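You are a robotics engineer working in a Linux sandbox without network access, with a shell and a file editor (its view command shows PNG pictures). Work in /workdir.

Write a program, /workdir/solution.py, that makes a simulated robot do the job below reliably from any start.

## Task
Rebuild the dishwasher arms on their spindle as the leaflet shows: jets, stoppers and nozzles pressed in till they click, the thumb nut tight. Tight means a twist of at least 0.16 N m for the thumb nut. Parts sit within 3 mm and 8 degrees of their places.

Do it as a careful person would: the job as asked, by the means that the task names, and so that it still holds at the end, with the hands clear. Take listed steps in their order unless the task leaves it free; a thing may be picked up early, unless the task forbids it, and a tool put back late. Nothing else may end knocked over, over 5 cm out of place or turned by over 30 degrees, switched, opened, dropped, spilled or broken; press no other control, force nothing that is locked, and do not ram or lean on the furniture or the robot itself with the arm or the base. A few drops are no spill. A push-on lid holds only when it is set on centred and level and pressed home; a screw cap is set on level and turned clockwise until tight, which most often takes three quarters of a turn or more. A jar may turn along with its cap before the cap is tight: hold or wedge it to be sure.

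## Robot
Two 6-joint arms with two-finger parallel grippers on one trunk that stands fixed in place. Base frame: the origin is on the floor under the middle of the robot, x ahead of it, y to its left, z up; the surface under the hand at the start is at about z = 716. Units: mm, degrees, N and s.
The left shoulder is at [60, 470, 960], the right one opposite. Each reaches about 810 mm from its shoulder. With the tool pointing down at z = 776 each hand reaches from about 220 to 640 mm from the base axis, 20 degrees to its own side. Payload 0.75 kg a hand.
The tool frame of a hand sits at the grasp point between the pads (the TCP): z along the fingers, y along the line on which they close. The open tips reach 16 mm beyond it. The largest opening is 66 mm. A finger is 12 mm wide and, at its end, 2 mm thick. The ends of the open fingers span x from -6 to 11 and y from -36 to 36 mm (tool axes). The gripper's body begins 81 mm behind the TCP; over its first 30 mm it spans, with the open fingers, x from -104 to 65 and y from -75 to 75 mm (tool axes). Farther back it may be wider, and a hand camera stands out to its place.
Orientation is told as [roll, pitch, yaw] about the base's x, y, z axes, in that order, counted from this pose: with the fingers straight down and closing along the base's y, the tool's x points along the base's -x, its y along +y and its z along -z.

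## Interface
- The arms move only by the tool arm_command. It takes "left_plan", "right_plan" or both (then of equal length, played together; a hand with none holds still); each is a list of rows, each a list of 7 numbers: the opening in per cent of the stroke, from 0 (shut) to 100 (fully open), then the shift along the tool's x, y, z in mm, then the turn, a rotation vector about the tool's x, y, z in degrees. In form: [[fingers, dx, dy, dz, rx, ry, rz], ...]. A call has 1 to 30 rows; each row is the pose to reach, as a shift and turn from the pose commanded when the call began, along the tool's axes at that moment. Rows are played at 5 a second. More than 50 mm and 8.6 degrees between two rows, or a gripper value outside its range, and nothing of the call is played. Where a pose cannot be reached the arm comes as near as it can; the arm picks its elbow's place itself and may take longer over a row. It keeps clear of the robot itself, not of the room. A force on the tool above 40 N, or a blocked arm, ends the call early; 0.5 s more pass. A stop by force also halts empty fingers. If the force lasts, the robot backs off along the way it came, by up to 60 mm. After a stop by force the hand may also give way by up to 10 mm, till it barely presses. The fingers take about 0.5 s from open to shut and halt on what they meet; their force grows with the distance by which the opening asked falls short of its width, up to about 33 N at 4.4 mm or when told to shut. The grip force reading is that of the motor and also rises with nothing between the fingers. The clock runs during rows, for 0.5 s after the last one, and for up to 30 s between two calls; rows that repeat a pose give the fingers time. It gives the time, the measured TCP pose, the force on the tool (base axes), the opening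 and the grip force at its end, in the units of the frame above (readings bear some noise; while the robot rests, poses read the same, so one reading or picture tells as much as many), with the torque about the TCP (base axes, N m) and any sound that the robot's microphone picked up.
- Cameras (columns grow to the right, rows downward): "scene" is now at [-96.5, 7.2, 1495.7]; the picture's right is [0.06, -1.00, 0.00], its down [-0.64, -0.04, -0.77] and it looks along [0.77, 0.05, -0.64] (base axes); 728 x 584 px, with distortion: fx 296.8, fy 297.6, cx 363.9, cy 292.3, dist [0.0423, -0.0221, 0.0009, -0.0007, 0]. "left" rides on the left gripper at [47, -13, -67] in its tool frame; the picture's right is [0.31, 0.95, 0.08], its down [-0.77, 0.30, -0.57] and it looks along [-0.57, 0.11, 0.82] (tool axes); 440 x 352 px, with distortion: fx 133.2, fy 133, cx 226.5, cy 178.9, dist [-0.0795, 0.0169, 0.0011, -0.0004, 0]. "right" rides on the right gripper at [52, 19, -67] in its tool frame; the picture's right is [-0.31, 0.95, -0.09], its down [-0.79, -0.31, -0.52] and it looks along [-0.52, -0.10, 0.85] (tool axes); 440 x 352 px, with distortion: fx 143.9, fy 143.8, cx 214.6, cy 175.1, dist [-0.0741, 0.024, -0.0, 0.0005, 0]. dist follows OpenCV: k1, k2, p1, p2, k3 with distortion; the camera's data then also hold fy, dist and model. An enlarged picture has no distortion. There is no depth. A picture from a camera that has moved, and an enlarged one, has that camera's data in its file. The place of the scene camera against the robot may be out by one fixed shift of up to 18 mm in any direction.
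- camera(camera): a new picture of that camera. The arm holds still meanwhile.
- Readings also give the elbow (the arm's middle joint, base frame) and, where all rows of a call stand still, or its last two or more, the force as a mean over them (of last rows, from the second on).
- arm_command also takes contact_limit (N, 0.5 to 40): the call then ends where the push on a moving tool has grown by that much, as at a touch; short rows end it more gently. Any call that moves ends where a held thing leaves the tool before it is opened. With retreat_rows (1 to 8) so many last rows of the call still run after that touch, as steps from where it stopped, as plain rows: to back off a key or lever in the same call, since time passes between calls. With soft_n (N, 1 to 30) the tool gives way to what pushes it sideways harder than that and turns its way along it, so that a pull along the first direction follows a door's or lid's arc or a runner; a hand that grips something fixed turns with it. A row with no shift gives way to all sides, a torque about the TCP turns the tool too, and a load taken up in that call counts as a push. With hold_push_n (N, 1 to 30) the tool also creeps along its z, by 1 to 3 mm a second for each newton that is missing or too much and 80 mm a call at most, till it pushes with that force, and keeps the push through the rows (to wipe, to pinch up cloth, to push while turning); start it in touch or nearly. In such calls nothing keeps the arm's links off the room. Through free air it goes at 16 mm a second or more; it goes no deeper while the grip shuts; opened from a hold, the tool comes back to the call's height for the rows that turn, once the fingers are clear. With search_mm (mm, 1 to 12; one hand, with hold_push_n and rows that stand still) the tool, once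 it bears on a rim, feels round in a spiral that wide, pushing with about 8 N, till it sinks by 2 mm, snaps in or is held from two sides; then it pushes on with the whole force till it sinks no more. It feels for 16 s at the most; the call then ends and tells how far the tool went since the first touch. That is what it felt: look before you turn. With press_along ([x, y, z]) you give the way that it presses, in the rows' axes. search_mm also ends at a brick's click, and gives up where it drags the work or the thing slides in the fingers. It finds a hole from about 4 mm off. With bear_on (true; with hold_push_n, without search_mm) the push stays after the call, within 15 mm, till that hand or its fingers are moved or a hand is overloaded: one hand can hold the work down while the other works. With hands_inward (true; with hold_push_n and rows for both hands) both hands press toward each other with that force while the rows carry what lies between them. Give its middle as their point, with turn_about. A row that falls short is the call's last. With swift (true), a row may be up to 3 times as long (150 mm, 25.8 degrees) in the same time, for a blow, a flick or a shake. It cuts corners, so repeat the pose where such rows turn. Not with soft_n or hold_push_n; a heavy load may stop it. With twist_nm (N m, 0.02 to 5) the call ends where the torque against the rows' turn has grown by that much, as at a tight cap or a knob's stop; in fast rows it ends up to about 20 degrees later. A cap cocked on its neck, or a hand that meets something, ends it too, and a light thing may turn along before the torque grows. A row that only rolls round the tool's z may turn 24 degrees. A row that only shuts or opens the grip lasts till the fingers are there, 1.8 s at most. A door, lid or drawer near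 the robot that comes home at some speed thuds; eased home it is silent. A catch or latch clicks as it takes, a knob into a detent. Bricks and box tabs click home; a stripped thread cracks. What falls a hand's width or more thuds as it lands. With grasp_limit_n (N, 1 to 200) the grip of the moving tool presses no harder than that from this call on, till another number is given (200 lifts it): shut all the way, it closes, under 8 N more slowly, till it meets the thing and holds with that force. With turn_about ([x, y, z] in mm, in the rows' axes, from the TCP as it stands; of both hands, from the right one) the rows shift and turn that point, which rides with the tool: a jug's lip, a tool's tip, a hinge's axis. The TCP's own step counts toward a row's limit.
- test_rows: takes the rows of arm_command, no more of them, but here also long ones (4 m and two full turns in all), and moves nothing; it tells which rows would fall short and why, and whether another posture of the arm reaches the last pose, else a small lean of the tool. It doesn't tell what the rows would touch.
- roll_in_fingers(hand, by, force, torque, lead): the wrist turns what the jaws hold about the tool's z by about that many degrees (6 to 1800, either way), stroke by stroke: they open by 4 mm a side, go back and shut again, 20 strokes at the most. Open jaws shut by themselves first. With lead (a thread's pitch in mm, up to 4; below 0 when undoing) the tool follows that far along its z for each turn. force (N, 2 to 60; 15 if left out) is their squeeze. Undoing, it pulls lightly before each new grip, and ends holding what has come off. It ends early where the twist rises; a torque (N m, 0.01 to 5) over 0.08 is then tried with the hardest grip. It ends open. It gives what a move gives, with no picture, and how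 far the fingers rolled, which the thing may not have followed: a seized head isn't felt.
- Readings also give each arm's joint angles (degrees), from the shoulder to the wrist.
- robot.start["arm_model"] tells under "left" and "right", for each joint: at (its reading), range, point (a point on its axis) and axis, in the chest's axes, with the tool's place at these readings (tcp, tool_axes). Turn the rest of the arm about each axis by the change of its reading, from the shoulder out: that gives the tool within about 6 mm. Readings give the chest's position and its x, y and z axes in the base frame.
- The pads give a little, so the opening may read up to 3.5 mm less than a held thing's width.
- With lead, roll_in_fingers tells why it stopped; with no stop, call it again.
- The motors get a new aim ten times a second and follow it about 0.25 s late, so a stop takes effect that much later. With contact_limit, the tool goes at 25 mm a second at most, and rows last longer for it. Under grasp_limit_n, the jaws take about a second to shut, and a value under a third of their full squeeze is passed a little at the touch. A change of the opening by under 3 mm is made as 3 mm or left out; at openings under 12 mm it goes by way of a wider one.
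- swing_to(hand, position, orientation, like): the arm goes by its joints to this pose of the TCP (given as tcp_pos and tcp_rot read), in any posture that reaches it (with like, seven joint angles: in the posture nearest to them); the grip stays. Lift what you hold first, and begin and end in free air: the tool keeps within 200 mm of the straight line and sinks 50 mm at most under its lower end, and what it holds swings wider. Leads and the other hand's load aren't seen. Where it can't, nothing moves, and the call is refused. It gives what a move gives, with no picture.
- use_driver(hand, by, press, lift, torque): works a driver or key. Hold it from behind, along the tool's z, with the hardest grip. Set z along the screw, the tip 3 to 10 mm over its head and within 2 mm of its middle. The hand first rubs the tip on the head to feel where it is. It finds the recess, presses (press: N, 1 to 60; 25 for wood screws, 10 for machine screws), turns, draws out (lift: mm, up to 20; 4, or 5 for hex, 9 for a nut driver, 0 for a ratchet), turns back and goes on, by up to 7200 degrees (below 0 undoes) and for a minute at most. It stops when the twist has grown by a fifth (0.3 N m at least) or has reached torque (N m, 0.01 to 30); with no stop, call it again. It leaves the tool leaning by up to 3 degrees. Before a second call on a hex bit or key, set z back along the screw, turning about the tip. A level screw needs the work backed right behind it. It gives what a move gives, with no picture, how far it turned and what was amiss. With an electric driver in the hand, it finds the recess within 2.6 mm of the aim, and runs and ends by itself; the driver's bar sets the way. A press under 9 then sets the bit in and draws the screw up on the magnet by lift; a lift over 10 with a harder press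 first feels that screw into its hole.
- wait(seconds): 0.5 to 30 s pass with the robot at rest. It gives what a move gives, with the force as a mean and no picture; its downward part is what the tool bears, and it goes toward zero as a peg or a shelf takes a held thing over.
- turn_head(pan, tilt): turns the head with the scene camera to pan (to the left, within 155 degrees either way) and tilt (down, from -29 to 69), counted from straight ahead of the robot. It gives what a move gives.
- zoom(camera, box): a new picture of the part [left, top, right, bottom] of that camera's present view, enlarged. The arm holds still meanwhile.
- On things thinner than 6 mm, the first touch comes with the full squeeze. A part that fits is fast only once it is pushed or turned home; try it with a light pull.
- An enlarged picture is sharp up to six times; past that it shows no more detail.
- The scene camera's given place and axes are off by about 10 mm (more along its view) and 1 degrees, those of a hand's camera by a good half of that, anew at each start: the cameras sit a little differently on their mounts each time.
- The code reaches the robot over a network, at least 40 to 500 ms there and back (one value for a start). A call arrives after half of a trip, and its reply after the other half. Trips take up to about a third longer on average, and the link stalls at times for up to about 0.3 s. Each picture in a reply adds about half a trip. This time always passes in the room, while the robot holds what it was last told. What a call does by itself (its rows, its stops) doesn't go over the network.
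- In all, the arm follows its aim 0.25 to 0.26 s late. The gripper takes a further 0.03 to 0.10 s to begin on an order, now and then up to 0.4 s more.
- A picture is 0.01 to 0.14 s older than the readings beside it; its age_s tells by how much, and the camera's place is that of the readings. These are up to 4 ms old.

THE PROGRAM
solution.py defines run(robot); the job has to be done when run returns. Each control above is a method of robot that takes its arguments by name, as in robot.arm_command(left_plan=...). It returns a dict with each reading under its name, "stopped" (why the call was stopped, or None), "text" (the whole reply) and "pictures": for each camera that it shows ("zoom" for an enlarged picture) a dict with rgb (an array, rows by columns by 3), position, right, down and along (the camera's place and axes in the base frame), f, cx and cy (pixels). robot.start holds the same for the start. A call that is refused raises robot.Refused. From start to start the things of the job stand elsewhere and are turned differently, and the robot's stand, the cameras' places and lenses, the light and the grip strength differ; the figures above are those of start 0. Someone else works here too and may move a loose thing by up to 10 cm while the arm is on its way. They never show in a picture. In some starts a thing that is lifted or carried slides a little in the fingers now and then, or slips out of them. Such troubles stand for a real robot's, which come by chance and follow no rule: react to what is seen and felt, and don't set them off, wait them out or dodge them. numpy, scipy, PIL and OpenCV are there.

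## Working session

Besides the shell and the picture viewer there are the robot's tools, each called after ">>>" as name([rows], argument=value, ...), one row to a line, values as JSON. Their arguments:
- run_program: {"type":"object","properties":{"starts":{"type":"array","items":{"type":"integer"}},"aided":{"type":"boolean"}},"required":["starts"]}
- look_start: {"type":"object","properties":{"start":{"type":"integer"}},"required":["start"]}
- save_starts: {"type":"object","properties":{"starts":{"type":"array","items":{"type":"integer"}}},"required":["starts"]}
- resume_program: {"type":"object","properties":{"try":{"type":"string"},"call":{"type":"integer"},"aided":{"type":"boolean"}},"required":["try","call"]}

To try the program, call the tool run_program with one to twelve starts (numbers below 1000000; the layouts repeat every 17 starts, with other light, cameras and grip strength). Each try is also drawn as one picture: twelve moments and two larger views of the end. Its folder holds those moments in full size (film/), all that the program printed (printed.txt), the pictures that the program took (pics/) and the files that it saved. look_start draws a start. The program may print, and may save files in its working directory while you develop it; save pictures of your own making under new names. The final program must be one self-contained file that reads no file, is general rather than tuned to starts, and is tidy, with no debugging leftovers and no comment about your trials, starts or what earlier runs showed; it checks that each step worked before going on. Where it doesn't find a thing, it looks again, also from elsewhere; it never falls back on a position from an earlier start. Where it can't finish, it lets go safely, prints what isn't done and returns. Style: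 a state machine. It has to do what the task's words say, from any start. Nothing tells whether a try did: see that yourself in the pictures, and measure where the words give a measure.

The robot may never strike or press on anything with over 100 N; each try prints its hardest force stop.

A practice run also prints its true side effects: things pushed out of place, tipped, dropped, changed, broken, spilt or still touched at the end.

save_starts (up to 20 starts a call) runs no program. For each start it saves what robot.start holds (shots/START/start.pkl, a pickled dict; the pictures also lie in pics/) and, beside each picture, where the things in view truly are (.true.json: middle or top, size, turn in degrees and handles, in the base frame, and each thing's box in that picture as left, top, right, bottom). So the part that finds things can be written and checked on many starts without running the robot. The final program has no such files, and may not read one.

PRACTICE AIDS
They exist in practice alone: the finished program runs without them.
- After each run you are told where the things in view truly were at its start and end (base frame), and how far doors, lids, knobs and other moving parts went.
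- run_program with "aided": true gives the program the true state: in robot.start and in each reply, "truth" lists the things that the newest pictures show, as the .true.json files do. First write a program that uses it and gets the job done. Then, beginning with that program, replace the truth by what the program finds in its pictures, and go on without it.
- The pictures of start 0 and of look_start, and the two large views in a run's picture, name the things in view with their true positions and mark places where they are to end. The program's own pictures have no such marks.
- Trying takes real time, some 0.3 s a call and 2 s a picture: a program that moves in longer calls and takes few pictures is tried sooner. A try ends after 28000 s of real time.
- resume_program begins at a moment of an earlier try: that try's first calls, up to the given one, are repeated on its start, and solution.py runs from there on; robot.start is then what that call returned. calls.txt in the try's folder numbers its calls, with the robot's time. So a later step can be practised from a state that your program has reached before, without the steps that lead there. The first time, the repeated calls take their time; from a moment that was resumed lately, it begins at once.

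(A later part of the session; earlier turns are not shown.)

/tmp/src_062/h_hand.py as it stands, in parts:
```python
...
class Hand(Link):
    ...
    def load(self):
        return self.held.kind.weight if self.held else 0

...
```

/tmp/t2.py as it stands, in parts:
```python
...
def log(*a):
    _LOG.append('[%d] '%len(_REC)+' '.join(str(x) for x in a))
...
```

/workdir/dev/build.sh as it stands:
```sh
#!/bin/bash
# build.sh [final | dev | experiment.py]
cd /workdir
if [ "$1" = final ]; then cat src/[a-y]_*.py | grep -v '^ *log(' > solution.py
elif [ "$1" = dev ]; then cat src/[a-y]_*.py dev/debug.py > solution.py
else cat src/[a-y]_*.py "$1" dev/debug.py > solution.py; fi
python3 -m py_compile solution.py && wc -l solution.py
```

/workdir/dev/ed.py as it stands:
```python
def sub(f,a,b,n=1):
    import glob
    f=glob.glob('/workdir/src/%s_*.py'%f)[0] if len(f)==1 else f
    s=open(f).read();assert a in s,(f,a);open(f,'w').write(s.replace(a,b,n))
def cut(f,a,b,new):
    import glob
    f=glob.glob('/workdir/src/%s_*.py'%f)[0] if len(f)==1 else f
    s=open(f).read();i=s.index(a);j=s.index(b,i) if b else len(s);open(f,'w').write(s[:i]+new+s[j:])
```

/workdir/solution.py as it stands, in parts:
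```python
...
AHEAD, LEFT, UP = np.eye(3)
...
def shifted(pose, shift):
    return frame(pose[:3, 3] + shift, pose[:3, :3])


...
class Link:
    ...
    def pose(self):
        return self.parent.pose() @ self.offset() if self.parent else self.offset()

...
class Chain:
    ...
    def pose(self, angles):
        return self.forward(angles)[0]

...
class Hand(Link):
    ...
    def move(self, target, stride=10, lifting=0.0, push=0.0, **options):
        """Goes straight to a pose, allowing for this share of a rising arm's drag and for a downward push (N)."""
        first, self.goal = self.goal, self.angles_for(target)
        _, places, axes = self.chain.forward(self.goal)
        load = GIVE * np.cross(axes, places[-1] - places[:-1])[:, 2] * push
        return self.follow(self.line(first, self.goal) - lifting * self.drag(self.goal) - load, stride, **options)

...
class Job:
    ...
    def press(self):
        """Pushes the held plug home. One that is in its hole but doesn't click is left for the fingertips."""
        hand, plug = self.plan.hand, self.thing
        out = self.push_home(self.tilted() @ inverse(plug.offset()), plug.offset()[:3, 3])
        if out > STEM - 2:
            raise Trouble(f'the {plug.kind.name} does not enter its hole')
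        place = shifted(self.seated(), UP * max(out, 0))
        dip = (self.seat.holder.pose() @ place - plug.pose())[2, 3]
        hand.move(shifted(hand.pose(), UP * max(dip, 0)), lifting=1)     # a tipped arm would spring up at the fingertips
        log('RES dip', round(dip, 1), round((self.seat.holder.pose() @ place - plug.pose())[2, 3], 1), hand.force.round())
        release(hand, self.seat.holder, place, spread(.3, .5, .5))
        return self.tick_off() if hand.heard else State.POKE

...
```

```bash
cd /workdir && cat > dev/dip.py <<'E'
import pickle,re,sys
import numpy as np
for d in sys.argv[1:]:
    _,rec=pickle.load(open('/workdir/runs/%s/rec.pkl'%d,'rb'))
    print(d)
    for l in open('/workdir/runs/%s/log.txt'%d):
        if 'RES dip' in l:
            n=int(l[1:l.index(']')]);h='left' if 'left_plan' in rec[n-1][1] else 'right'
            def st(k):
                r=rec[k][2];p=np.array(rec[n-1][2][h+'_tcp_pos'])
                T=sorted([t for t in r.get('truth',[]) if t['size'][2]==22],key=lambda t:np.linalg.norm(t['centre']-p+(0,0,15)))
                return '%d/%d/%d'%(T[0]['centre'][2],T[0]['tilt'],T[0]['yaw']) if T else '-'
            print(' ',n,h[0],re.sub(' +',' ',l[l.index('dip')+4:-1]),'| z/tilt/yaw',*[st(k) for k in range(n-2,n+3)])
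E
python3 dev/dip.py 070_start141421 070_start13 070_start2054; P="TROUBLE\|Error" dev/ov 070_start141421 070_start13 070_start2054
```

```text
070_start141421
  425 r 5.9 0.9 [ 2. 1. -10.] | z/tilt/yaw 775/3/-80 780/1/-80 780/1/-80 781/0/-80 781/0/-80
  522 r 4.0 1.3 [ 4. 2. -10.] | z/tilt/yaw 777/3/-9 780/2/-9 780/1/-8 781/1/-9 781/0/-10
  607 r 1.4 0.4 [ 3. 3. -9.] | z/tilt/yaw 779/2/-162 780/2/-162 780/2/-162 781/0/-162 781/0/-164
  686 r 2.3 0.7 [-1. -0. -9.] | z/tilt/yaw 779/3/-94 780/2/-93 780/2/-93 781/0/-93 781/0/-93
  787 r 3.7 2.2 [ -1. 1. -11.] | z/tilt/yaw 777/3/38 779/3/36 779/2/36 780/1/35 781/0/36
  879 r 5.9 1.5 [ 5. 6. -10.] | z/tilt/yaw 775/3/7 779/2/7 779/2/7 781/0/7 781/0/8
  940 r 9.4 1.6 [ 1. 1. -10.] | z/tilt/yaw 773/3/130 780/2/130 780/2/130 781/0/130 781/0/129
  996 l 9.1 2.0 [-3. 2. -9.] | z/tilt/yaw 772/3/-47 779/1/-48 780/1/-48 781/0/-48 781/0/-48
  1305 r 10.8 1.4 [ 0. 1. -10.] | z/tilt/yaw 807/4/-85 816/3/-85 816/3/-85 819/2/-85 820/2/-85
  1465 r 3.9 2.1 [ 5. 3. -11.] | z/tilt/yaw 814/5/-86 816/5/-86 816/5/-86 818/3/-86 819/2/-87
  1557 r 5.7 2.4 [ 9. 9. -9.] | z/tilt/yaw 814/6/148 817/6/148 817/6/148 818/5/148 820/3/149
  1665 r 12.6 1.1 [ -1. -0. -10.] | z/tilt/yaw 806/6/-57 817/4/-58 817/4/-58 820/3/-58 820/3/-58
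070_start13
  463 r 5.9 1.3 [ 0. 2. -11.] | z/tilt/yaw 783/3/-149 788/1/-149 788/1/-149 789/0/-148 789/0/-149
  550 r 3.8 0.1 [ 1. 3. -11.] | z/tilt/yaw 785/3/-99 789/1/-99 790/2/-99 789/0/-99 789/0/-99
  630 r 1.4 0.3 [ 14. 8. -10.] | z/tilt/yaw 787/3/-10 789/2/-9 789/1/-8 789/1/-7 789/0/-10
  727 r 1.1 0.5 [ 8. 7. -8.] | z/tilt/yaw 787/3/117 788/2/118 788/2/118 789/0/118 789/0/118
  820 r 4.0 -0.7 [20. 18. -5.] | z/tilt/yaw 785/3/-92 790/1/-91 790/2/-90 789/0/-90 789/0/-90
  910 r 6.5 -1.2 [14. 14. -8.] | z/tilt/yaw 783/3/43 791/2/41 791/2/40 789/0/40 789/0/40
  972 r 9.1 0.7 [ 1. 1. -10.] | z/tilt/yaw 780/3/-173 789/1/-173 789/1/-172 789/0/-172 789/0/-172
  1043 l 9.4 3.4 [ -2. 3. -10.] | z/tilt/yaw 780/3/1 787/1/0 785/1/0 786/1/1 789/0/1
  1277 r 11.5 -0.1 [ 2. -0. -10.] | z/tilt/yaw 814/4/-78 826/4/-78 826/4/-78 828/3/-78 828/3/-78
  1342 r 4.6 0.0 [ 8. 6. -8.] | z/tilt/yaw 822/4/-118 827/4/-118 827/4/-118 826/2/-118 827/1/-118
  1395 r 4.4 1.4 [ -1. 1. -10.] | z/tilt/yaw 822/6/156 825/4/156 826/4/155 828/2/155 828/2/155
  1448 l 9.8 4.2 [ 2. -3. -8.] | z/tilt/yaw 814/6/105 820/5/105 821/4/106 823/3/106 828/1/106
070_start2054
  521 r 4.7 1.1 [ 1. 1. -12.] | z/tilt/yaw 779/3/108 782/2/108 782/2/108 785/0/108 785/0/107
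  609 r 4.0 0.6 [ 2. 2. -11.] | z/tilt/yaw 781/3/-161 784/1/-161 784/1/-160 785/0/-160 785/0/-161
  680 r 1.2 0.6 [ 4. 4. -10.] | z/tilt/yaw 783/3/-141 783/3/-141 783/2/-141 784/0/-142 785/0/-142
  731 r 1.7 0.8 [ 3. 2. -10.] | z/tilt/yaw 783/3/-112 783/2/-113 784/2/-113 785/0/-113 785/0/-112
  817 r 3.5 1.4 [ 8. 8. -10.] | z/tilt/yaw 781/3/-24 783/2/-25 783/2/-25 784/0/-26 785/0/-25
  919 r 6.3 2.1 [-0. -0. -9.] | z/tilt/yaw 778/3/3 782/2/5 782/1/5 784/0/5 785/0/6
  979 r 9.0 -0.5 [ 5. 2. -10.] | z/tilt/yaw 776/3/137 785/1/135 785/1/136 785/0/136 785/0/136
  1037 l 8.4 -0.9 [ 19. -19. -7.] | z/tilt/yaw 776/3/74 785/1/74 784/1/75 785/0/74 785/0/74
  1317 r 11.7 0.4 [ 1. 2. -10.] | z/tilt/yaw 810/4/31 822/3/32 822/3/32 823/2/32 823/2/32
  1377 r 4.0 0.7 [ 8. 4. -8.] | z/tilt/yaw 817/4/-131 821/4/-131 821/4/-131 821/3/-131 823/2/-131
  1439 r 4.6 2.4 [ 2. 1. -10.] | z/tilt/yaw 817/6/79 819/4/80 819/4/80 820/3/81 823/1/81
  1497 r 12.5 1.3 [-0. 0. -9.] | z/tilt/yaw 810/6/22 821/4/24 821/4/24 822/3/24 823/3/24
070_start141421: 1357 T nozzle lost|

070_start13: 
070_start2054: 
```

```bash
cd /workdir/dev && PYTHONPATH=.:$PYTHONPATH python3 - <<'E'
from ed import *
sub('k','''        hand.move(shifted(hand.pose(), UP * max(dip, 0)), lifting=1)     # a tipped arm would spring up at the fingertips
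''','''        with suppress(Halted):      # the arm is brought level, lest it spring up against the opening fingertips
            hand.move(shifted(hand.pose(), UP * max(dip, 0)), lifting=1)
''')
E
cd .. && dev/build.sh final && python3 dev/lint.py; rm -rf /tmp/src_071; cp -r src /tmp/src_071; cp solution.py /tmp/solution_071.py; diff /tmp/solution_062.py solution.py; python3 -c "print([(s,s%17) for s in (3005,3006,3007,3008,3009,3010,3011,3012,3013,3014,3015,3016)])"
```

```text
2365 solution.py
unused in outline {'spacing', 'eye'}
unused in hides {'eye', 'grow'}
unused in outline {'eye'}
unused in outline {'eye'}
unused in outline {'spacing'}
unread attrs set()
undefined set()
530a531,534
>     def redness(self, points):
>         """The red light that comes from a grid of points."""
>         return cv2.remap(self.light[..., 0], self.project(points)[0].astype(np.float32), None, cv2.INTER_LINEAR)
> 
773a778
> DARK_BORE = .75     # of the light around it
909,910c914
<             pixels = view.project(rim + np.linspace(8, -6, 40)[:, None, None] * UP)[0]
<             red = cv2.blur(cv2.remap(view.light[..., 0], pixels.astype(np.float32), None, cv2.INTER_LINEAR), (5, 2))
---
>             red = cv2.blur(view.redness(rim + np.linspace(8, -6, 40)[:, None, None] * UP), (5, 2))
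920a925,935
>     def check_nut(self, nut):
>         """Sees which way round the loose nut lies: of its two ends, only the foot has a dark bore."""
>         view = self.view_of(apply(nut.pose(), NUT.corners))
>         view.absorb([nut])
>         facing = unit(apply(inverse(nut.pose()), self.camera.pose()[:3, 3]))[2]
>         end = apply(nut.pose(), [(x, y, NUT.height * (facing > 0)) for x in range(-8, 9) for y in range(-8, 9)])
>         red = cv2.blur(view.redness(end.reshape(17, 17, 3)), (4, 4))
>         bored = red[3:-3, 3:-3].min() < DARK_BORE * np.median(red)
>         if abs(facing) > .35 and view.in_sight(end, 0, [nut]).all() and bored == (facing > 0):
>             nut.put(None, nut.pose() @ frame(UP * NUT.height, turn(LEFT * np.pi)), spread(3, .7, 1.5, 6))
> 
1334c1349
<     middle, floor = ends.mean(0), ends[:, 2].min() - kind.width / 2 * length(pose[:2, 2])
---
>     middle, floor = ends.mean(0), max(ends[:, 2].min() - kind.width / 2 * length(pose[:2, 2]), 0)
1428a1444,1453
> def laid_ready(hands, kind, axes, spot, relief):
>     """The poses on a spot that are tilted like these axes; of a part on its side, those most easily stood up."""
>     def effort(pose):
>         slanted = [(0, alike) for weakness, alike in grips(kind, pose) if not weakness and lean_of(alike[0]) > 27 * DEG]
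>         return best_plan(hands, kind, pose, slanted, spun(kind, frame(spot)), relief).cost
> 
>     poses = spun(kind, kind.resting(spot, axes))
>     return poses if abs(axes[2, 2]) > .7 else sorted(poses[::2], key=effort)[:2]
> 
> 
1430c1455
<     """A plan that turns a fallen part a quarter toward upright or, failing that, takes it to where there is room."""
---
>     """A plan that turns a fallen part a quarter toward upright or, failing that, lays it where that can be done."""
1435,1436c1460
<         turned = [(axes, lift, lift) for axes in (on_its_side if start[2, 2] < -.7 else [np.eye(3)]) for lift in (0, 6)]
<         for axes, lift, fault in [*turned, (start[:3, :3], 0, 100)]:
---
>         for axes, lift in itertools.product(on_its_side if start[2, 2] < -.7 else [np.eye(3)], (0, 6)):
1438c1462,1465
<             plans.append(best_plan([hand], kind, start, [(weakness + fault, [grip])], goals, relief))
---
>             plans.append(best_plan([hand], kind, start, [(weakness + lift, [grip])], goals, relief))
>     if not any(plan.hand for plan in plans):
>         goals = laid_ready(hands, kind, start[:3, :3], spot, relief)
>         return best_plan(hands, kind, start, grips(kind, start), goals, relief)
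1967a1995,1996
>         if kind is NUT:
>             self.bench.check_nut(self.thing)
2174c2203,2207
<         release(hand, self.seat.holder, shifted(self.seated(), UP * max(out, 0)), spread(.3, .5, .5))
---
>         place = shifted(self.seated(), UP * max(out, 0))
>         dip = (self.seat.holder.pose() @ place - plug.pose())[2, 3]
>         with suppress(Halted):      # the arm is brought level, lest it spring up against the opening fingertips
>             hand.move(shifted(hand.pose(), UP * max(dip, 0)), lifting=1)
>         release(hand, self.seat.holder, place, spread(.3, .5, .5))
[(3005, 13), (3006, 14), (3007, 15), (3008, 16), (3009, 0), (3010, 1), (3011, 2), (3012, 3), (3013, 4), (3014, 5), (3015, 6), (3016, 7)]
```

>>> run_program(starts=[3004,3005,3006,3007,3008,3009,3010,3011,3012,3013,3014,3015])

```text
start 3004: the program ran to its end; ended at 2769 s after 1855 calls; force stops 0; side effects: none; picture: runs/071_start3004/film.png
truly, at the start (base frame, mm): thrust washer middle [593.0, 94.0, 724.0], turned -107.0 degrees; wash arm middle [536.0, -151.0, 734.0], turned -106.0 degrees; spacer bush middle [594.0, -451.0, 729.0], turned -134.0 degrees; rinse arm middle [594.0, -215.0, 731.0], turned -89.0 degrees; wash jet middle [355.0, 96.0, 738.0], turned 51.0 degrees; wash jet middle [373.0, 56.0, 738.0], turned -40.0 degrees; wash jet middle [396.0, 115.0, 738.0], turned 17.0 degrees; wash jet middle [436.0, 134.0, 738.0], turned 59.0 degrees; wash jet middle [466.0, -459.0, 738.0], turned 25.0 degrees; wash jet middle [416.0, -421.0, 738.0], turned 79.0 degrees; clean-out stopper middle [505.0, -409.0, 738.0], turned -8.0 degrees; clean-out stopper middle [511.0, -453.0, 738.0], turned -44.0 degrees; rinse nozzle middle [422.0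, -465.0, 738.0], turned -53.0 degrees; rinse nozzle middle [455.0, 94.0, 738.0], turned 171.0 degrees; rinse nozzle middle [461.0, -415.0, 738.0], turned -53.0 degrees; rinse nozzle middle [414.0, 75.0, 738.0], turned 68.0 degrees
truly, at the end (base frame, mm): thrust washer middle [467.0, -153.0, 759.0], turned -20.0 degrees; wash arm middle [466.0, -153.0, 775.0], turned -94.0 degrees; spacer bush middle [466.0, -154.0, 796.0], turned -105.0 degrees; rinse arm middle [467.0, -153.0, 814.0], turned -94.0 degrees; wash jet middle [470.0, -98.0, 783.0], turned 4.0 degrees; wash jet middle [463.0, -208.0, 783.0], turned -43.0 degrees; wash jet middle [473.0, -58.0, 783.0], turned 1.0 degrees; wash jet middle [476.0, -18.0, 783.0], turned 48.0 degrees; wash jet middle [460.0, -248.0, 783.0], turned 133.0 degrees; wash jet middle [457.0, -288.0, 783.0], turned 163.0 degrees; clean-out stopper middle [455.0, -327.0, 783.0], turned 126.0 degrees; clean-out stopper middle [478.0, 21.0, 783.0], turned 49.0 degrees; rinse nozzle middle [461.0, -228.0, 821.0], turned -23.0 degrees; rinse nozzle middle [477.0, -13.0, 822.0], turned 179.0 degrees; rinse nozzle middle [456.0, -293.0, 822.0], turned -34.0 degrees; rinse nozzle middle [472.0, -78.0, 822.0], turned 68.0 degrees
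The spray arms are rebuilt.

start 3005: the program ran to its end; ended at 2489 s after 1988 calls; force stops 0; side effects: none; picture: runs/071_start3005/film.png
truly, at the start (base frame, mm): thrust washer middle [635.0, 89.0, 730.0], turned -109.0 degrees; wash arm middle [555.0, -173.0, 740.0], turned -84.0 degrees; spacer bush middle [496.0, -478.0, 735.0], turned -111.0 degrees; rinse arm middle [626.0, -174.0, 737.0], turned -80.0 degrees; wash jet middle [463.0, 78.0, 744.0], turned -47.0 degrees; wash jet middle [367.0, -330.0, 745.0], turned -148.0 degrees; wash jet middle [407.0, 107.0, 744.0], turned 89.0 degrees; wash jet middle [420.0, 65.0, 744.0], turned 163.0 degrees; wash jet middle [311.0, -360.0, 744.0], turned 149.0 degrees; wash jet middle [324.0, -318.0, 744.0], turned 90.0 degrees; clean-out stopper middle [410.0, -343.0, 744.0], turned 57.0 degrees; clean-out stopper middle [398.0, -385.0, 744.0], turned -157.0 degrees; rinse nozzle middle [355.0, -373.0, 744.0], turned -84.0 degrees; rinse nozzle middle [450.0, 120.0, 744.0], turned 122.0 degrees; rinse nozzle middle [364.0, 94.0, 744.0], turned 169.0 degrees; rinse nozzle middle [377.0, 52.0, 744.0], turned -87.0 degrees
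truly, at the end (base frame, mm): thrust washer middle [483.0, -162.0, 765.0], turned 130.0 degrees; wash arm middle [482.0, -162.0, 781.0], turned -93.0 degrees; spacer bush middle [483.0, -162.0, 802.0], turned -94.0 degrees; rinse arm middle [482.0, -162.0, 820.0], turned -94.0 degrees; wash jet middle [488.0, -68.0, 789.0], turned -88.0 degrees; wash jet middle [479.0, -217.0, 789.0], turned -25.0 degrees; wash jet middle [491.0, -28.0, 789.0], turned 82.0 degrees; wash jet middle [486.0, -107.0, 789.0], turned 8.0 degrees; wash jet middle [477.0, -257.0, 789.0], turned -107.0 degrees; wash jet middle [474.0, -297.0, 789.0], turned -145.0 degrees; clean-out stopper middle [493.0, 11.0, 789.0], turned -165.0 degrees; clean-out stopper middle [472.0, -336.0, 789.0], turned -21.0 degrees; rinse nozzle middle [472.0, -302.0, 828.0], turned -81.0 degrees; rinse nozzle middle [491.0, -22.0, 828.0], turned 70.0 degrees; rinse nozzle middle [487.0, -87.0, 828.0], turned 150.0 degrees; rinse nozzle middle [477.0, -237.0, 828.0], turned -105.0 degrees
The spray arms are rebuilt.

start 3006: the program ran to its end; ended at 2512 s after 2017 calls; force stops 0; side effects: none; picture: runs/071_start3006/film.png
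truly, at the start (base frame, mm): thrust washer middle [536.0, 107.0, 726.0], turned -110.0 degrees; wash arm middle [522.0, -167.0, 736.0], turned -82.0 degrees; spacer bush middle [611.0, 28.0, 731.0], turned -58.0 degrees; rinse arm middle [626.0, -193.0, 733.0], turned -85.0 degrees; wash jet middle [352.0, 55.0, 740.0], turned -125.0 degrees; wash jet middle [384.0, 24.0, 740.0], turned -124.0 degrees; wash jet middle [415.0, 119.0, 740.0], turned 44.0 degrees; wash jet middle [406.0, -454.0, 740.0], turned 102.0 degrees; wash jet middle [411.0, -411.0, 740.0], turned 7.0 degrees; wash jet middle [446.0, 88.0, 740.0], turned 21.0 degrees; clean-out stopper middle [456.0, -416.0, 740.0], turned 27.0 degrees; clean-out stopper middle [451.0, -460.0, 740.0], turned -59.0 degrees; rinse nozzle middle [367.0, -405.0, 740.0], turned -150.0 degrees; rinse nozzle middle [361.0, -449.0, 740.0], turned 0.0 degrees; rinse nozzle middle [384.0, 87.0, 740.0], turned 31.0 degrees; rinse nozzle middle [415.0, 56.0, 740.0], turned 71.0 degrees
truly, at the end (base frame, mm): thrust washer middle [454.0, -164.0, 761.0], turned 176.0 degrees; wash arm middle [454.0, -164.0, 777.0], turned 85.0 degrees; spacer bush middle [454.0, -164.0, 798.0], turned 162.0 degrees; rinse arm middle [453.0, -164.0, 816.0], turned -95.0 degrees; wash jet middle [458.0, -109.0, 785.0], turned -106.0 degrees; wash jet middle [449.0, -219.0, 785.0], turned -134.0 degrees; wash jet middle [466.0, -30.0, 785.0], turned -159.0 degrees; wash jet middle [445.0, -259.0, 785.0], turned -99.0 degrees; wash jet middle [442.0, -299.0, 785.0], turned 110.0 degrees; wash jet middle [462.0, -69.0, 785.0], turned -20.0 degrees; clean-out stopper middle [438.0, -337.0, 785.0], turned 151.0 degrees; clean-out stopper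 middle [469.0, 9.0, 785.0], turned 78.0 degrees; rinse nozzle middle [441.0, -304.0, 823.0], turned -97.0 degrees; rinse nozzle middle [447.0, -239.0, 823.0], turned 33.0 degrees; rinse nozzle middle [465.0, -25.0, 823.0], turned 20.0 degrees; rinse nozzle middle [460.0, -89.0, 823.0], turned 81.0 degrees
The spray arms are rebuilt.

start 3007: the program ran to its end; ended at 2552 s after 2142 calls; force stops 0; side effects: none; picture: runs/071_start3007/film.png
truly, at the start (base frame, mm): thrust washer middle [519.0, 42.0, 722.0], turned -114.0 degrees; wash arm middle [545.0, -168.0, 732.0], turned -106.0 degrees; spacer bush middle [510.0, -422.0, 727.0], turned -126.0 degrees; rinse arm middle [617.0, -176.0, 729.0], turned -100.0 degrees; wash jet middle [402.0, 160.0, 736.0], turned 60.0 degrees; wash jet middle [397.0, -405.0, 736.0], turned -38.0 degrees; wash jet middle [435.0, 129.0, 736.0], turned 96.0 degrees; wash jet middle [346.0, -369.0, 736.0], turned -159.0 degrees; wash jet middle [353.0, -413.0, 736.0], turned -128.0 degrees; wash jet middle [390.0, -362.0, 736.0], turned 84.0 degrees; clean-out stopper middle [434.0, -355.0, 736.0], turned 27.0 degrees; clean-out stopper middle [441.0, -398.0, 736.0], turned -160.0 degrees; rinse nozzle middle [404.0, 97.0, 736.0], turned -114.0 degrees; rinse nozzle middle [467.0, 97.0, 736.0], turned -33.0 degrees; rinse nozzle middle [437.0, 66.0, 736.0], turned -24.0 degrees; rinse nozzle middle [372.0, 128.0, 736.0], turned -158.0 degrees
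truly, at the end (base frame, mm): thrust washer middle [466.0, -160.0, 757.0], turned -169.0 degrees; wash arm middle [465.0, -160.0, 773.0], turned 85.0 degrees; spacer bush middle [465.0, -160.0, 794.0], turned -114.0 degrees; rinse arm middle [465.0, -159.0, 812.0], turned -95.0 degrees; wash jet middle [476.0, -25.0, 781.0], turned 34.0 degrees; wash jet middle [470.0, -105.0, 781.0], turned 39.0 degrees; wash jet middle [473.0, -65.0, 781.0], turned 67.0 degrees; wash jet middle [454.0, -295.0, 781.0], turned -78.0 degrees; wash jet middle [457.0, -255.0, 781.0], turned -7.0 degrees; wash jet middle [460.0, -215.0, 781.0], turned -176.0 degrees; clean-out stopper middle [480.0, 13.0, 781.0], turned 136.0 degrees; clean-out stopper middle [450.0, -333.0, 781.0], turned -63.0 degrees; rinse nozzle middle [459.0, -234.0, 819.0], turned -159.0 degrees; rinse nozzle middle [472.0, -85.0, 819.0], turned -65.0 degrees; rinse nozzle middle [453.0, -299.0, 820.0], turned -83.0 degrees; rinse nozzle middle [477.0, -19.0, 820.0], turned -177.0 degrees
The spray arms are rebuilt.

start 3008: the program ran to its end; ended at 2336 s after 1867 calls; force stops 0; side effects: none; picture: runs/071_start3008/film.png
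truly, at the start (base frame, mm): thrust washer middle [630.0, 163.0, 729.0], turned -107.0 degrees; wash arm middle [556.0, -108.0, 739.0], turned -87.0 degrees; spacer bush middle [521.0, 267.0, 734.0], turned -75.0 degrees; rinse arm middle [607.0, -57.0, 736.0], turned -89.0 degrees; wash jet middle [360.0, 196.0, 743.0], turned 104.0 degrees; wash jet middle [391.0, -333.0, 743.0], turned 129.0 degrees; wash jet middle [364.0, -390.0, 743.0], turned 3.0 degrees; wash jet middle [343.0, 156.0, 743.0], turned -109.0 degrees; wash jet middle [443.0, 162.0, 743.0], turned 9.0 degrees; wash jet middle [406.0, -374.0, 743.0], turned 95.0 degrees; clean-out stopper middle [433.0, -317.0, 743.0], turned -134.0 degrees; clean-out stopper middle [448.0, -358.0, 743.0], turned -44.0 degrees; rinse nozzle middle [349.0, -349.0, 743.0], turned 106.0 degrees; rinse nozzle middle [402.0, 179.0, 743.0], turned -152.0 degrees; rinse nozzle middle [385.0, 139.0, 743.0], turned -132.0 degrees; rinse nozzle middle [426.0, 121.0, 743.0], turned -32.0 degrees
truly, at the end (base frame, mm): thrust washer middle [476.0, -103.0, 764.0], turned 178.0 degrees; wash arm middle [476.0, -103.0, 780.0], turned -85.0 degrees; spacer bush middle [476.0, -103.0, 801.0], turned -161.0 degrees; rinse arm middle [475.0, -103.0, 819.0], turned -85.0 degrees; wash jet middle [463.0, 31.0, 788.0], turned 86.0 degrees; wash jet middle [485.0, -198.0, 788.0], turned -55.0 degrees; wash jet middle [489.0, -237.0, 788.0], turned 93.0 degrees; wash jet middle [471.0, -48.0, 788.0], turned -143.0 degrees; wash jet middle [467.0, -8.0, 788.0], turned -5.0 degrees; wash jet middle [481.0, -158.0, 788.0], turned -81.0 degrees; clean-out stopper middle [493.0, -276.0, 788.0], turned -32.0 degrees; clean-out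 stopper middle [460.0, 70.0, 788.0], turned 58.0 degrees; rinse nozzle middle [487.0, -242.0, 827.0], turned 104.0 degrees; rinse nozzle middle [464.0, 37.0, 826.0], turned -152.0 degrees; rinse nozzle middle [470.0, -28.0, 826.0], turned -172.0 degrees; rinse nozzle middle [481.0, -177.0, 826.0], turned -73.0 degrees
The spray arms are rebuilt.

start 3009: the program ran to its end; ended at 3276 s after 2067 calls; force stops 0; side effects: none; picture: runs/071_start3009/film.png
truly, at the start (base frame, mm): thrust washer middle [644.0, 125.0, 719.0], turned -57.0 degrees; wash arm middle [578.0, -95.0, 729.0], turned -99.0 degrees; spacer bush middle [511.0, 129.0, 724.0], turned -75.0 degrees; rinse arm middle [655.0, -119.0, 726.0], turned -96.0 degrees; wash jet middle [449.0, -437.0, 733.0], turned -52.0 degrees; wash jet middle [468.0, -397.0, 733.0], turned 75.0 degrees; wash jet middle [409.0, -418.0, 733.0], turned 62.0 degrees; wash jet middle [432.0, 196.0, 733.0], turned -122.0 degrees; wash jet middle [459.0, 139.0, 733.0], turned -38.0 degrees; wash jet middle [474.0, 181.0, 733.0], turned -157.0 degrees; clean-out stopper middle [375.0, 170.0, 733.0], turned 126.0 degrees; clean-out stopper middle [389.0, 211.0, 733.0], turned -65.0 degrees; rinse nozzle middle [368.0, -398.0, 733.0], turned 20.0 degrees; rinse nozzle middle [387.0, -359.0, 733.0], turned -50.0 degrees; rinse nozzle middle [417.0, 155.0, 733.0], turned -90.0 degrees; rinse nozzle middle [427.0, -378.0, 733.0], turned -61.0 degrees
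truly, at the end (base frame, mm): thrust washer middle [496.0, -120.0, 754.0], turned -177.0 degrees; wash arm middle [496.0, -120.0, 770.0], turned -87.0 degrees; spacer bush middle [496.0, -121.0, 791.0], turned -156.0 degrees; rinse arm middle [497.0, -120.0, 809.0], turned -88.0 degrees; wash jet middle [503.0, -255.0, 778.0], turned -21.0 degrees; wash jet middle [499.0, -175.0, 778.0], turned 126.0 degrees; wash jet middle [501.0, -215.0, 778.0], turned 100.0 degrees; wash jet middle [490.0, 15.0, 778.0], turned -169.0 degrees; wash jet middle [494.0, -65.0, 778.0], turned -94.0 degrees; wash jet middle [492.0, -25.0, 778.0], turned 177.0 degrees; clean-out stopper middle [488.0, 54.0, 778.0], turned -96.0 degrees; clean-out stopper middle [505.0, -294.0, 778.0], turned -103.0 degrees; rinse nozzle middle [503.0, -260.0, 816.0], turned 39.0 degrees; rinse nozzle middle [494.0, -45.0, 816.0], turned -52.0 degrees; rinse nozzle middle [491.0, 20.0, 816.0], turned -67.0 degrees; rinse nozzle middle [500.0, -195.0, 816.0], turned -32.0 degrees
The spray arms are rebuilt.

start 3010: the program ran to its end; ended at 2823 s after 2059 calls; force stops 2, the hardest at 44 N; side effects: none; picture: runs/071_start3010/film.png
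truly, at the start (base frame, mm): thrust washer middle [511.0, 231.0, 723.0], turned -70.0 degrees; wash arm middle [538.0, -88.0, 733.0], turned -73.0 degrees; spacer bush middle [569.0, 195.0, 728.0], turned -101.0 degrees; rinse arm middle [612.0, -88.0, 730.0], turned -84.0 degrees; wash jet middle [317.0, 130.0, 737.0], turned -48.0 degrees; wash jet middle [336.0, -385.0, 737.0], turned 130.0 degrees; wash jet middle [346.0, 164.0, 737.0], turned -126.0 degrees; wash jet middle [352.0, -426.0, 737.0], turned -171.0 degrees; wash jet middle [375.0, 198.0, 737.0], turned 43.0 degrees; wash jet middle [409.0, 170.0, 737.0], turned -74.0 degrees; clean-out stopper middle [419.0, -352.0, 737.0], turned -22.0 degrees; clean-out stopper middle [435.0, -392.0, 737.0], turned 76.0 degrees; rinse nozzle middle [351.0, 101.0, 737.0], turned 58.0 degrees; rinse nozzle middle [380.0, 136.0, 737.0], turned 24.0 degrees; rinse nozzle middle [377.0, -368.0, 737.0], turned -78.0 degrees; rinse nozzle middle [394.0, -409.0, 737.0], turned -51.0 degrees
truly, at the end (base frame, mm): thrust washer middle [468.0, -95.0, 758.0], turned -146.0 degrees; wash arm middle [468.0, -95.0, 774.0], turned -86.0 degrees; spacer bush middle [468.0, -95.0, 795.0], turned 152.0 degrees; rinse arm middle [467.0, -95.0, 813.0], turned -86.0 degrees; wash jet middle [471.0, -150.0, 782.0], turned 128.0 degrees; wash jet middle [476.0, -230.0, 782.0], turned -150.0 degrees; wash jet middle [464.0, -40.0, 782.0], turned -171.0 degrees; wash jet middle [474.0, -190.0, 782.0], turned -80.0 degrees; wash jet middle [459.0, 40.0, 782.0], turned 33.0 degrees; wash jet middle [462.0, 0.0, 782.0], turned -85.0 degrees; clean-out stopper middle [479.0, -269.0, 782.0], turned 80.0 degrees; clean-out stopper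 middle [457.0, 78.0, 782.0], turned -106.0 degrees; rinse nozzle middle [463.0, -20.0, 820.0], turned 50.0 degrees; rinse nozzle middle [459.0, 45.0, 820.0], turned 27.0 degrees; rinse nozzle middle [476.0, -235.0, 820.0], turned -67.0 degrees; rinse nozzle middle [472.0, -170.0, 820.0], turned -5.0 degrees
The spray arms are rebuilt.

start 3011: the program ran to its end; ended at 2242 s after 2238 calls; force stops 3, the hardest at 55 N; side effects: none; picture: runs/071_start3011/film.png
truly, at the start (base frame, mm): thrust washer middle [486.0, 52.0, 723.0], turned -82.0 degrees; wash arm middle [608.0, -208.0, 733.0], turned -92.0 degrees; spacer bush middle [647.0, 81.0, 728.0], turned -67.0 degrees; rinse arm middle [545.0, -173.0, 730.0], turned -96.0 degrees; wash jet middle [344.0, 122.0, 737.0], turned 115.0 degrees; wash jet middle [361.0, 81.0, 737.0], turned -139.0 degrees; wash jet middle [386.0, 139.0, 737.0], turned -62.0 degrees; wash jet middle [403.0, 98.0, 737.0], turned 23.0 degrees; wash jet middle [427.0, 156.0, 737.0], turned 4.0 degrees; wash jet middle [363.0, -438.0, 737.0], turned -83.0 degrees; clean-out stopper middle [393.0, -404.0, 737.0], turned -67.0 degrees; clean-out stopper middle [426.0, -433.0, 737.0], turned -170.0 degrees; rinse nozzle middle [444.0, 115.0, 737.0], turned -142.0 degrees; rinse nozzle middle [367.0, -501.0, 737.0], turned -173.0 degrees; rinse nozzle middle [334.0, -472.0, 737.0], turned 155.0 degrees; rinse nozzle middle [397.0, -467.0, 737.0], turned 88.0 degrees
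truly, at the end (base frame, mm): thrust washer middle [465.0, -179.0, 758.0], turned -175.0 degrees; wash arm middle [465.0, -179.0, 774.0], turned -95.0 degrees; spacer bush middle [465.0, -179.0, 795.0], turned 130.0 degrees; rinse arm middle [465.0, -179.0, 813.0], turned -94.0 degrees; wash jet middle [470.0, -124.0, 782.0], turned 88.0 degrees; wash jet middle [457.0, -274.0, 782.0], turned -29.0 degrees; wash jet middle [474.0, -85.0, 782.0], turned -115.0 degrees; wash jet middle [460.0, -234.0, 782.0], turned -2.0 degrees; wash jet middle [477.0, -45.0, 782.0], turned -33.0 degrees; wash jet middle [453.0, -314.0, 782.0], turned -51.0 degrees; clean-out stopper middle [450.0, -352.0, 782.0], turned 6.0 degrees; clean-out stopper middle [481.0, -6.0, 782.0], turned -112.0 degrees; rinse nozzle middle [475.0, -39.0, 820.0], turned 142.0 degrees; rinse nozzle middle [454.0, -319.0, 821.0], turned -117.0 degrees; rinse nozzle middle [459.0, -254.0, 820.0], turned -160.0 degrees; rinse nozzle middle [470.0, -104.0, 820.0], turned 135.0 degrees
The spray arms are rebuilt.

start 3012: the program ran to its end; ended at 1954 s after 1872 calls; force stops 0; side effects: none; picture: runs/071_start3012/film.png
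truly, at the start (base frame, mm): thrust washer middle [454.0, 146.0, 721.0], turned -95.0 degrees; wash arm middle [485.0, -97.0, 731.0], turned -98.0 degrees; spacer bush middle [498.0, 132.0, 726.0], turned -100.0 degrees; rinse arm middle [564.0, -71.0, 728.0], turned -87.0 degrees; wash jet middle [391.0, -395.0, 736.0], turned 18.0 degrees; wash jet middle [329.0, -387.0, 735.0], turned -37.0 degrees; wash jet middle [365.0, -360.0, 735.0], turned 51.0 degrees; wash jet middle [253.0, 200.0, 735.0], turned -162.0 degrees; wash jet middle [343.0, 201.0, 735.0], turned -170.0 degrees; wash jet middle [344.0, 157.0, 735.0], turned 165.0 degrees; clean-out stopper middle [401.0, -333.0, 735.0], turned -142.0 degrees; clean-out stopper middle [427.0, -369.0, 735.0], turned -79.0 degrees; rinse nozzle middle [299.0, 156.0, 735.0], turned -39.0 degrees; rinse nozzle middle [298.0, 200.0, 735.0], turned -145.0 degrees; rinse nozzle middle [355.0, -422.0, 735.0], turned -76.0 degrees; rinse nozzle middle [254.0, 156.0, 735.0], turned 106.0 degrees
truly, at the end (base frame, mm): thrust washer middle [408.0, -97.0, 756.0], turned -158.0 degrees; wash arm middle [408.0, -98.0, 772.0], turned 93.0 degrees; spacer bush middle [408.0, -98.0, 793.0], turned -145.0 degrees; rinse arm middle [408.0, -98.0, 811.0], turned -88.0 degrees; wash jet middle [411.0, -153.0, 780.0], turned 177.0 degrees; wash jet middle [415.0, -232.0, 780.0], turned 20.0 degrees; wash jet middle [413.0, -193.0, 780.0], turned -140.0 degrees; wash jet middle [404.0, -3.0, 780.0], turned -62.0 degrees; wash jet middle [402.0, 37.0, 780.0], turned 168.0 degrees; wash jet middle [406.0, -43.0, 780.0], turned 177.0 degrees; clean-out stopper middle [417.0, -271.0, 780.0], turned -68.0 degrees; clean-out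 stopper middle [400.0, 76.0, 780.0], turned 17.0 degrees; rinse nozzle middle [406.0, -23.0, 818.0], turned -9.0 degrees; rinse nozzle middle [404.0, 43.0, 819.0], turned -174.0 degrees; rinse nozzle middle [412.0, -238.0, 819.0], turned -38.0 degrees; rinse nozzle middle [410.0, -173.0, 818.0], turned -10.0 degrees
The spray arms are rebuilt.

start 3013: the program ran to its end; ended at 2721 s after 1986 calls; force stops 0; side effects: none; picture: runs/071_start3013/film.png
truly, at the start (base frame, mm): thrust washer middle [538.0, 94.0, 719.0], turned -45.0 degrees; wash arm middle [547.0, -131.0, 729.0], turned -99.0 degrees; spacer bush middle [606.0, -435.0, 724.0], turned -110.0 degrees; rinse arm middle [606.0, -173.0, 726.0], turned -90.0 degrees; wash jet middle [377.0, 208.0, 733.0], turned 19.0 degrees; wash jet middle [463.0, 157.0, 733.0], turned 154.0 degrees; wash jet middle [422.0, 204.0, 733.0], turned -2.0 degrees; wash jet middle [418.0, 161.0, 733.0], turned -38.0 degrees; wash jet middle [467.0, 201.0, 733.0], turned -10.0 degrees; wash jet middle [440.0, -425.0, 733.0], turned -88.0 degrees; clean-out stopper middle [484.0, -433.0, 733.0], turned -84.0 degrees; clean-out stopper middle [477.0, -476.0, 733.0], turned 140.0 degrees; rinse nozzle middle [396.0, -418.0, 733.0], turned 116.0 degrees; rinse nozzle middle [388.0, -461.0, 733.0], turned 104.0 degrees; rinse nozzle middle [374.0, 164.0, 733.0], turned -43.0 degrees; rinse nozzle middle [433.0, -469.0, 733.0], turned -46.0 degrees
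truly, at the end (base frame, mm): thrust washer middle [481.0, -140.0, 754.0], turned -140.0 degrees; wash arm middle [481.0, -140.0, 770.0], turned -93.0 degrees; spacer bush middle [481.0, -140.0, 791.0], turned -93.0 degrees; rinse arm middle [481.0, -140.0, 809.0], turned -92.0 degrees; wash jet middle [488.0, -6.0, 778.0], turned -19.0 degrees; wash jet middle [476.0, -235.0, 778.0], turned 122.0 degrees; wash jet middle [486.0, -45.0, 778.0], turned -26.0 degrees; wash jet middle [478.0, -195.0, 778.0], turned -65.0 degrees; wash jet middle [484.0, -85.0, 778.0], turned -30.0 degrees; wash jet middle [474.0, -275.0, 778.0], turned 8.0 degrees; clean-out stopper middle [490.0, 33.0, 778.0], turned 59.0 degrees; clean-out stopper middle [472.0, -314.0, 778.0], turned -81.0 degrees; rinse nozzle middle [484.0, -65.0, 816.0], turned 155.0 degrees; rinse nozzle middle [478.0, -215.0, 816.0], turned 133.0 degrees; rinse nozzle middle [487.0, 0.0, 816.0], turned -25.0 degrees; rinse nozzle middle [475.0, -280.0, 816.0], turned -18.0 degrees
The spray arms are rebuilt.

start 3014: the program ran to its end; ended at 2680 s after 1883 calls; force stops 0; side effects: none; picture: runs/071_start3014/film.png
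truly, at the start (base frame, mm): thrust washer middle [601.0, 76.0, 725.0], turned -73.0 degrees; wash arm middle [614.0, -158.0, 735.0], turned -86.0 degrees; spacer bush middle [580.0, -470.0, 730.0], turned -95.0 degrees; rinse arm middle [550.0, -150.0, 732.0], turned -83.0 degrees; wash jet middle [294.0, -455.0, 739.0], turned 38.0 degrees; wash jet middle [382.0, -438.0, 739.0], turned -3.0 degrees; wash jet middle [338.0, -447.0, 739.0], turned -111.0 degrees; wash jet middle [391.0, -481.0, 739.0], turned 2.0 degrees; wash jet middle [348.0, 38.0, 740.0], turned 108.0 degrees; wash jet middle [370.0, 76.0, 739.0], turned 134.0 degrees; clean-out stopper middle [448.0, 30.0, 739.0], turned -2.0 degrees; clean-out stopper middle [425.0, -7.0, 739.0], turned 12.0 degrees; rinse nozzle middle [346.0, -490.0, 739.0], turned 42.0 degrees; rinse nozzle middle [386.0, 16.0, 739.0], turned 109.0 degrees; rinse nozzle middle [409.0, 53.0, 739.0], turned -161.0 degrees; rinse nozzle middle [302.0, -499.0, 739.0], turned -103.0 degrees
truly, at the end (base frame, mm): thrust washer middle [466.0, -156.0, 760.0], turned 118.0 degrees; wash arm middle [466.0, -156.0, 776.0], turned -93.0 degrees; spacer bush middle [466.0, -156.0, 797.0], turned -79.0 degrees; rinse arm middle [466.0, -155.0, 815.0], turned -92.0 degrees; wash jet middle [462.0, -251.0, 784.0], turned 86.0 degrees; wash jet middle [469.0, -101.0, 784.0], turned 51.0 degrees; wash jet middle [464.0, -211.0, 784.0], turned -48.0 degrees; wash jet middle [460.0, -291.0, 784.0], turned 46.0 degrees; wash jet middle [473.0, -21.0, 784.0], turned -83.0 degrees; wash jet middle [471.0, -61.0, 784.0], turned -71.0 degrees; clean-out stopper middle [458.0, -330.0, 784.0], turned 159.0 degrees; clean-out stopper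 middle [474.0, 18.0, 784.0], turned 166.0 degrees; rinse nozzle middle [462.0, -230.0, 822.0], turned 77.0 degrees; rinse nozzle middle [472.0, -15.0, 823.0], turned -107.0 degrees; rinse nozzle middle [469.0, -80.0, 823.0], turned 121.0 degrees; rinse nozzle middle [460.0, -295.0, 823.0], turned -77.0 degrees
The spray arms are rebuilt.

start 3015: the program ran to its end; ended at 2542 s after 2053 calls; force stops 0; side effects: none; picture: runs/071_start3015/film.png
truly, at the start (base frame, mm): thrust washer middle [578.0, 67.0, 719.0], turned -78.0 degrees; wash arm middle [558.0, -159.0, 729.0], turned -97.0 degrees; spacer bush middle [576.0, 162.0, 724.0], turned -103.0 degrees; rinse arm middle [622.0, -165.0, 726.0], turned -92.0 degrees; wash jet middle [456.0, -482.0, 733.0], turned -44.0 degrees; wash jet middle [441.0, 67.0, 733.0], turned 58.0 degrees; wash jet middle [395.0, -467.0, 733.0], turned -11.0 degrees; wash jet middle [423.0, 107.0, 733.0], turned 128.0 degrees; wash jet middle [506.0, 143.0, 733.0], turned -11.0 degrees; wash jet middle [523.0, 103.0, 733.0], turned 15.0 degrees; clean-out stopper middle [473.0, -421.0, 733.0], turned -99.0 degrees; clean-out stopper middle [495.0, -459.0, 733.0], turned -68.0 degrees; rinse nozzle middle [434.0, -444.0, 733.0], turned 64.0 degrees; rinse nozzle middle [417.0, -505.0, 733.0], turned -24.0 degrees; rinse nozzle middle [482.0, 85.0, 733.0], turned -4.0 degrees; rinse nozzle middle [465.0, 125.0, 733.0], turned 57.0 degrees
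truly, at the end (base frame, mm): thrust washer middle [460.0, -158.0, 754.0], turned -177.0 degrees; wash arm middle [460.0, -158.0, 770.0], turned -92.0 degrees; spacer bush middle [460.0, -159.0, 791.0], turned -171.0 degrees; rinse arm middle [461.0, -159.0, 809.0], turned -93.0 degrees; wash jet middle [456.0, -253.0, 778.0], turned 101.0 degrees; wash jet middle [458.0, -213.0, 778.0], turned 33.0 degrees; wash jet middle [454.0, -293.0, 778.0], turned 50.0 degrees; wash jet middle [464.0, -63.0, 778.0], turned 101.0 degrees; wash jet middle [466.0, -23.0, 778.0], turned -29.0 degrees; wash jet middle [462.0, -103.0, 778.0], turned -32.0 degrees; clean-out stopper middle [452.0, -332.0, 778.0], turned -15.0 degrees; clean-out stopper middle [467.0, 16.0, 778.0], turned 20.0 degrees; rinse nozzle middle [454.0, -298.0, 816.0], turned 102.0 degrees; rinse nozzle middle [457.0, -234.0, 816.0], turned 26.0 degrees; rinse nozzle middle [464.0, -84.0, 816.0], turned -71.0 degrees; rinse nozzle middle [467.0, -18.0, 816.0], turned 49.0 degrees
The spray arms are rebuilt.
```

```bash
cd /workdir && python3 dev/fin.py 071
```

```text
3004 recoveries at ['966'] pull waits 20 []
3005 recoveries at ['687'] pull waits 37 []
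3006 recoveries at ['837', '1049', '1436'] pull waits 17 []
3007 recoveries at [] pull waits 46 []
3008 recoveries at ['1046'] pull waits 32 []
3009 recoveries at ['934'] pull waits 47 []
3010 recoveries at ['634', '1136'] pull waits 21 []
3011 recoveries at ['156', '642', '1025', '1158', '1732'] pull waits 10 []
3012 recoveries at ['1419', '1456'] pull waits 35 []
3013 recoveries at [] pull waits 8 []
3014 recoveries at [] pull waits 24 []
3015 recoveries at ['1384'] pull waits 25 []
```

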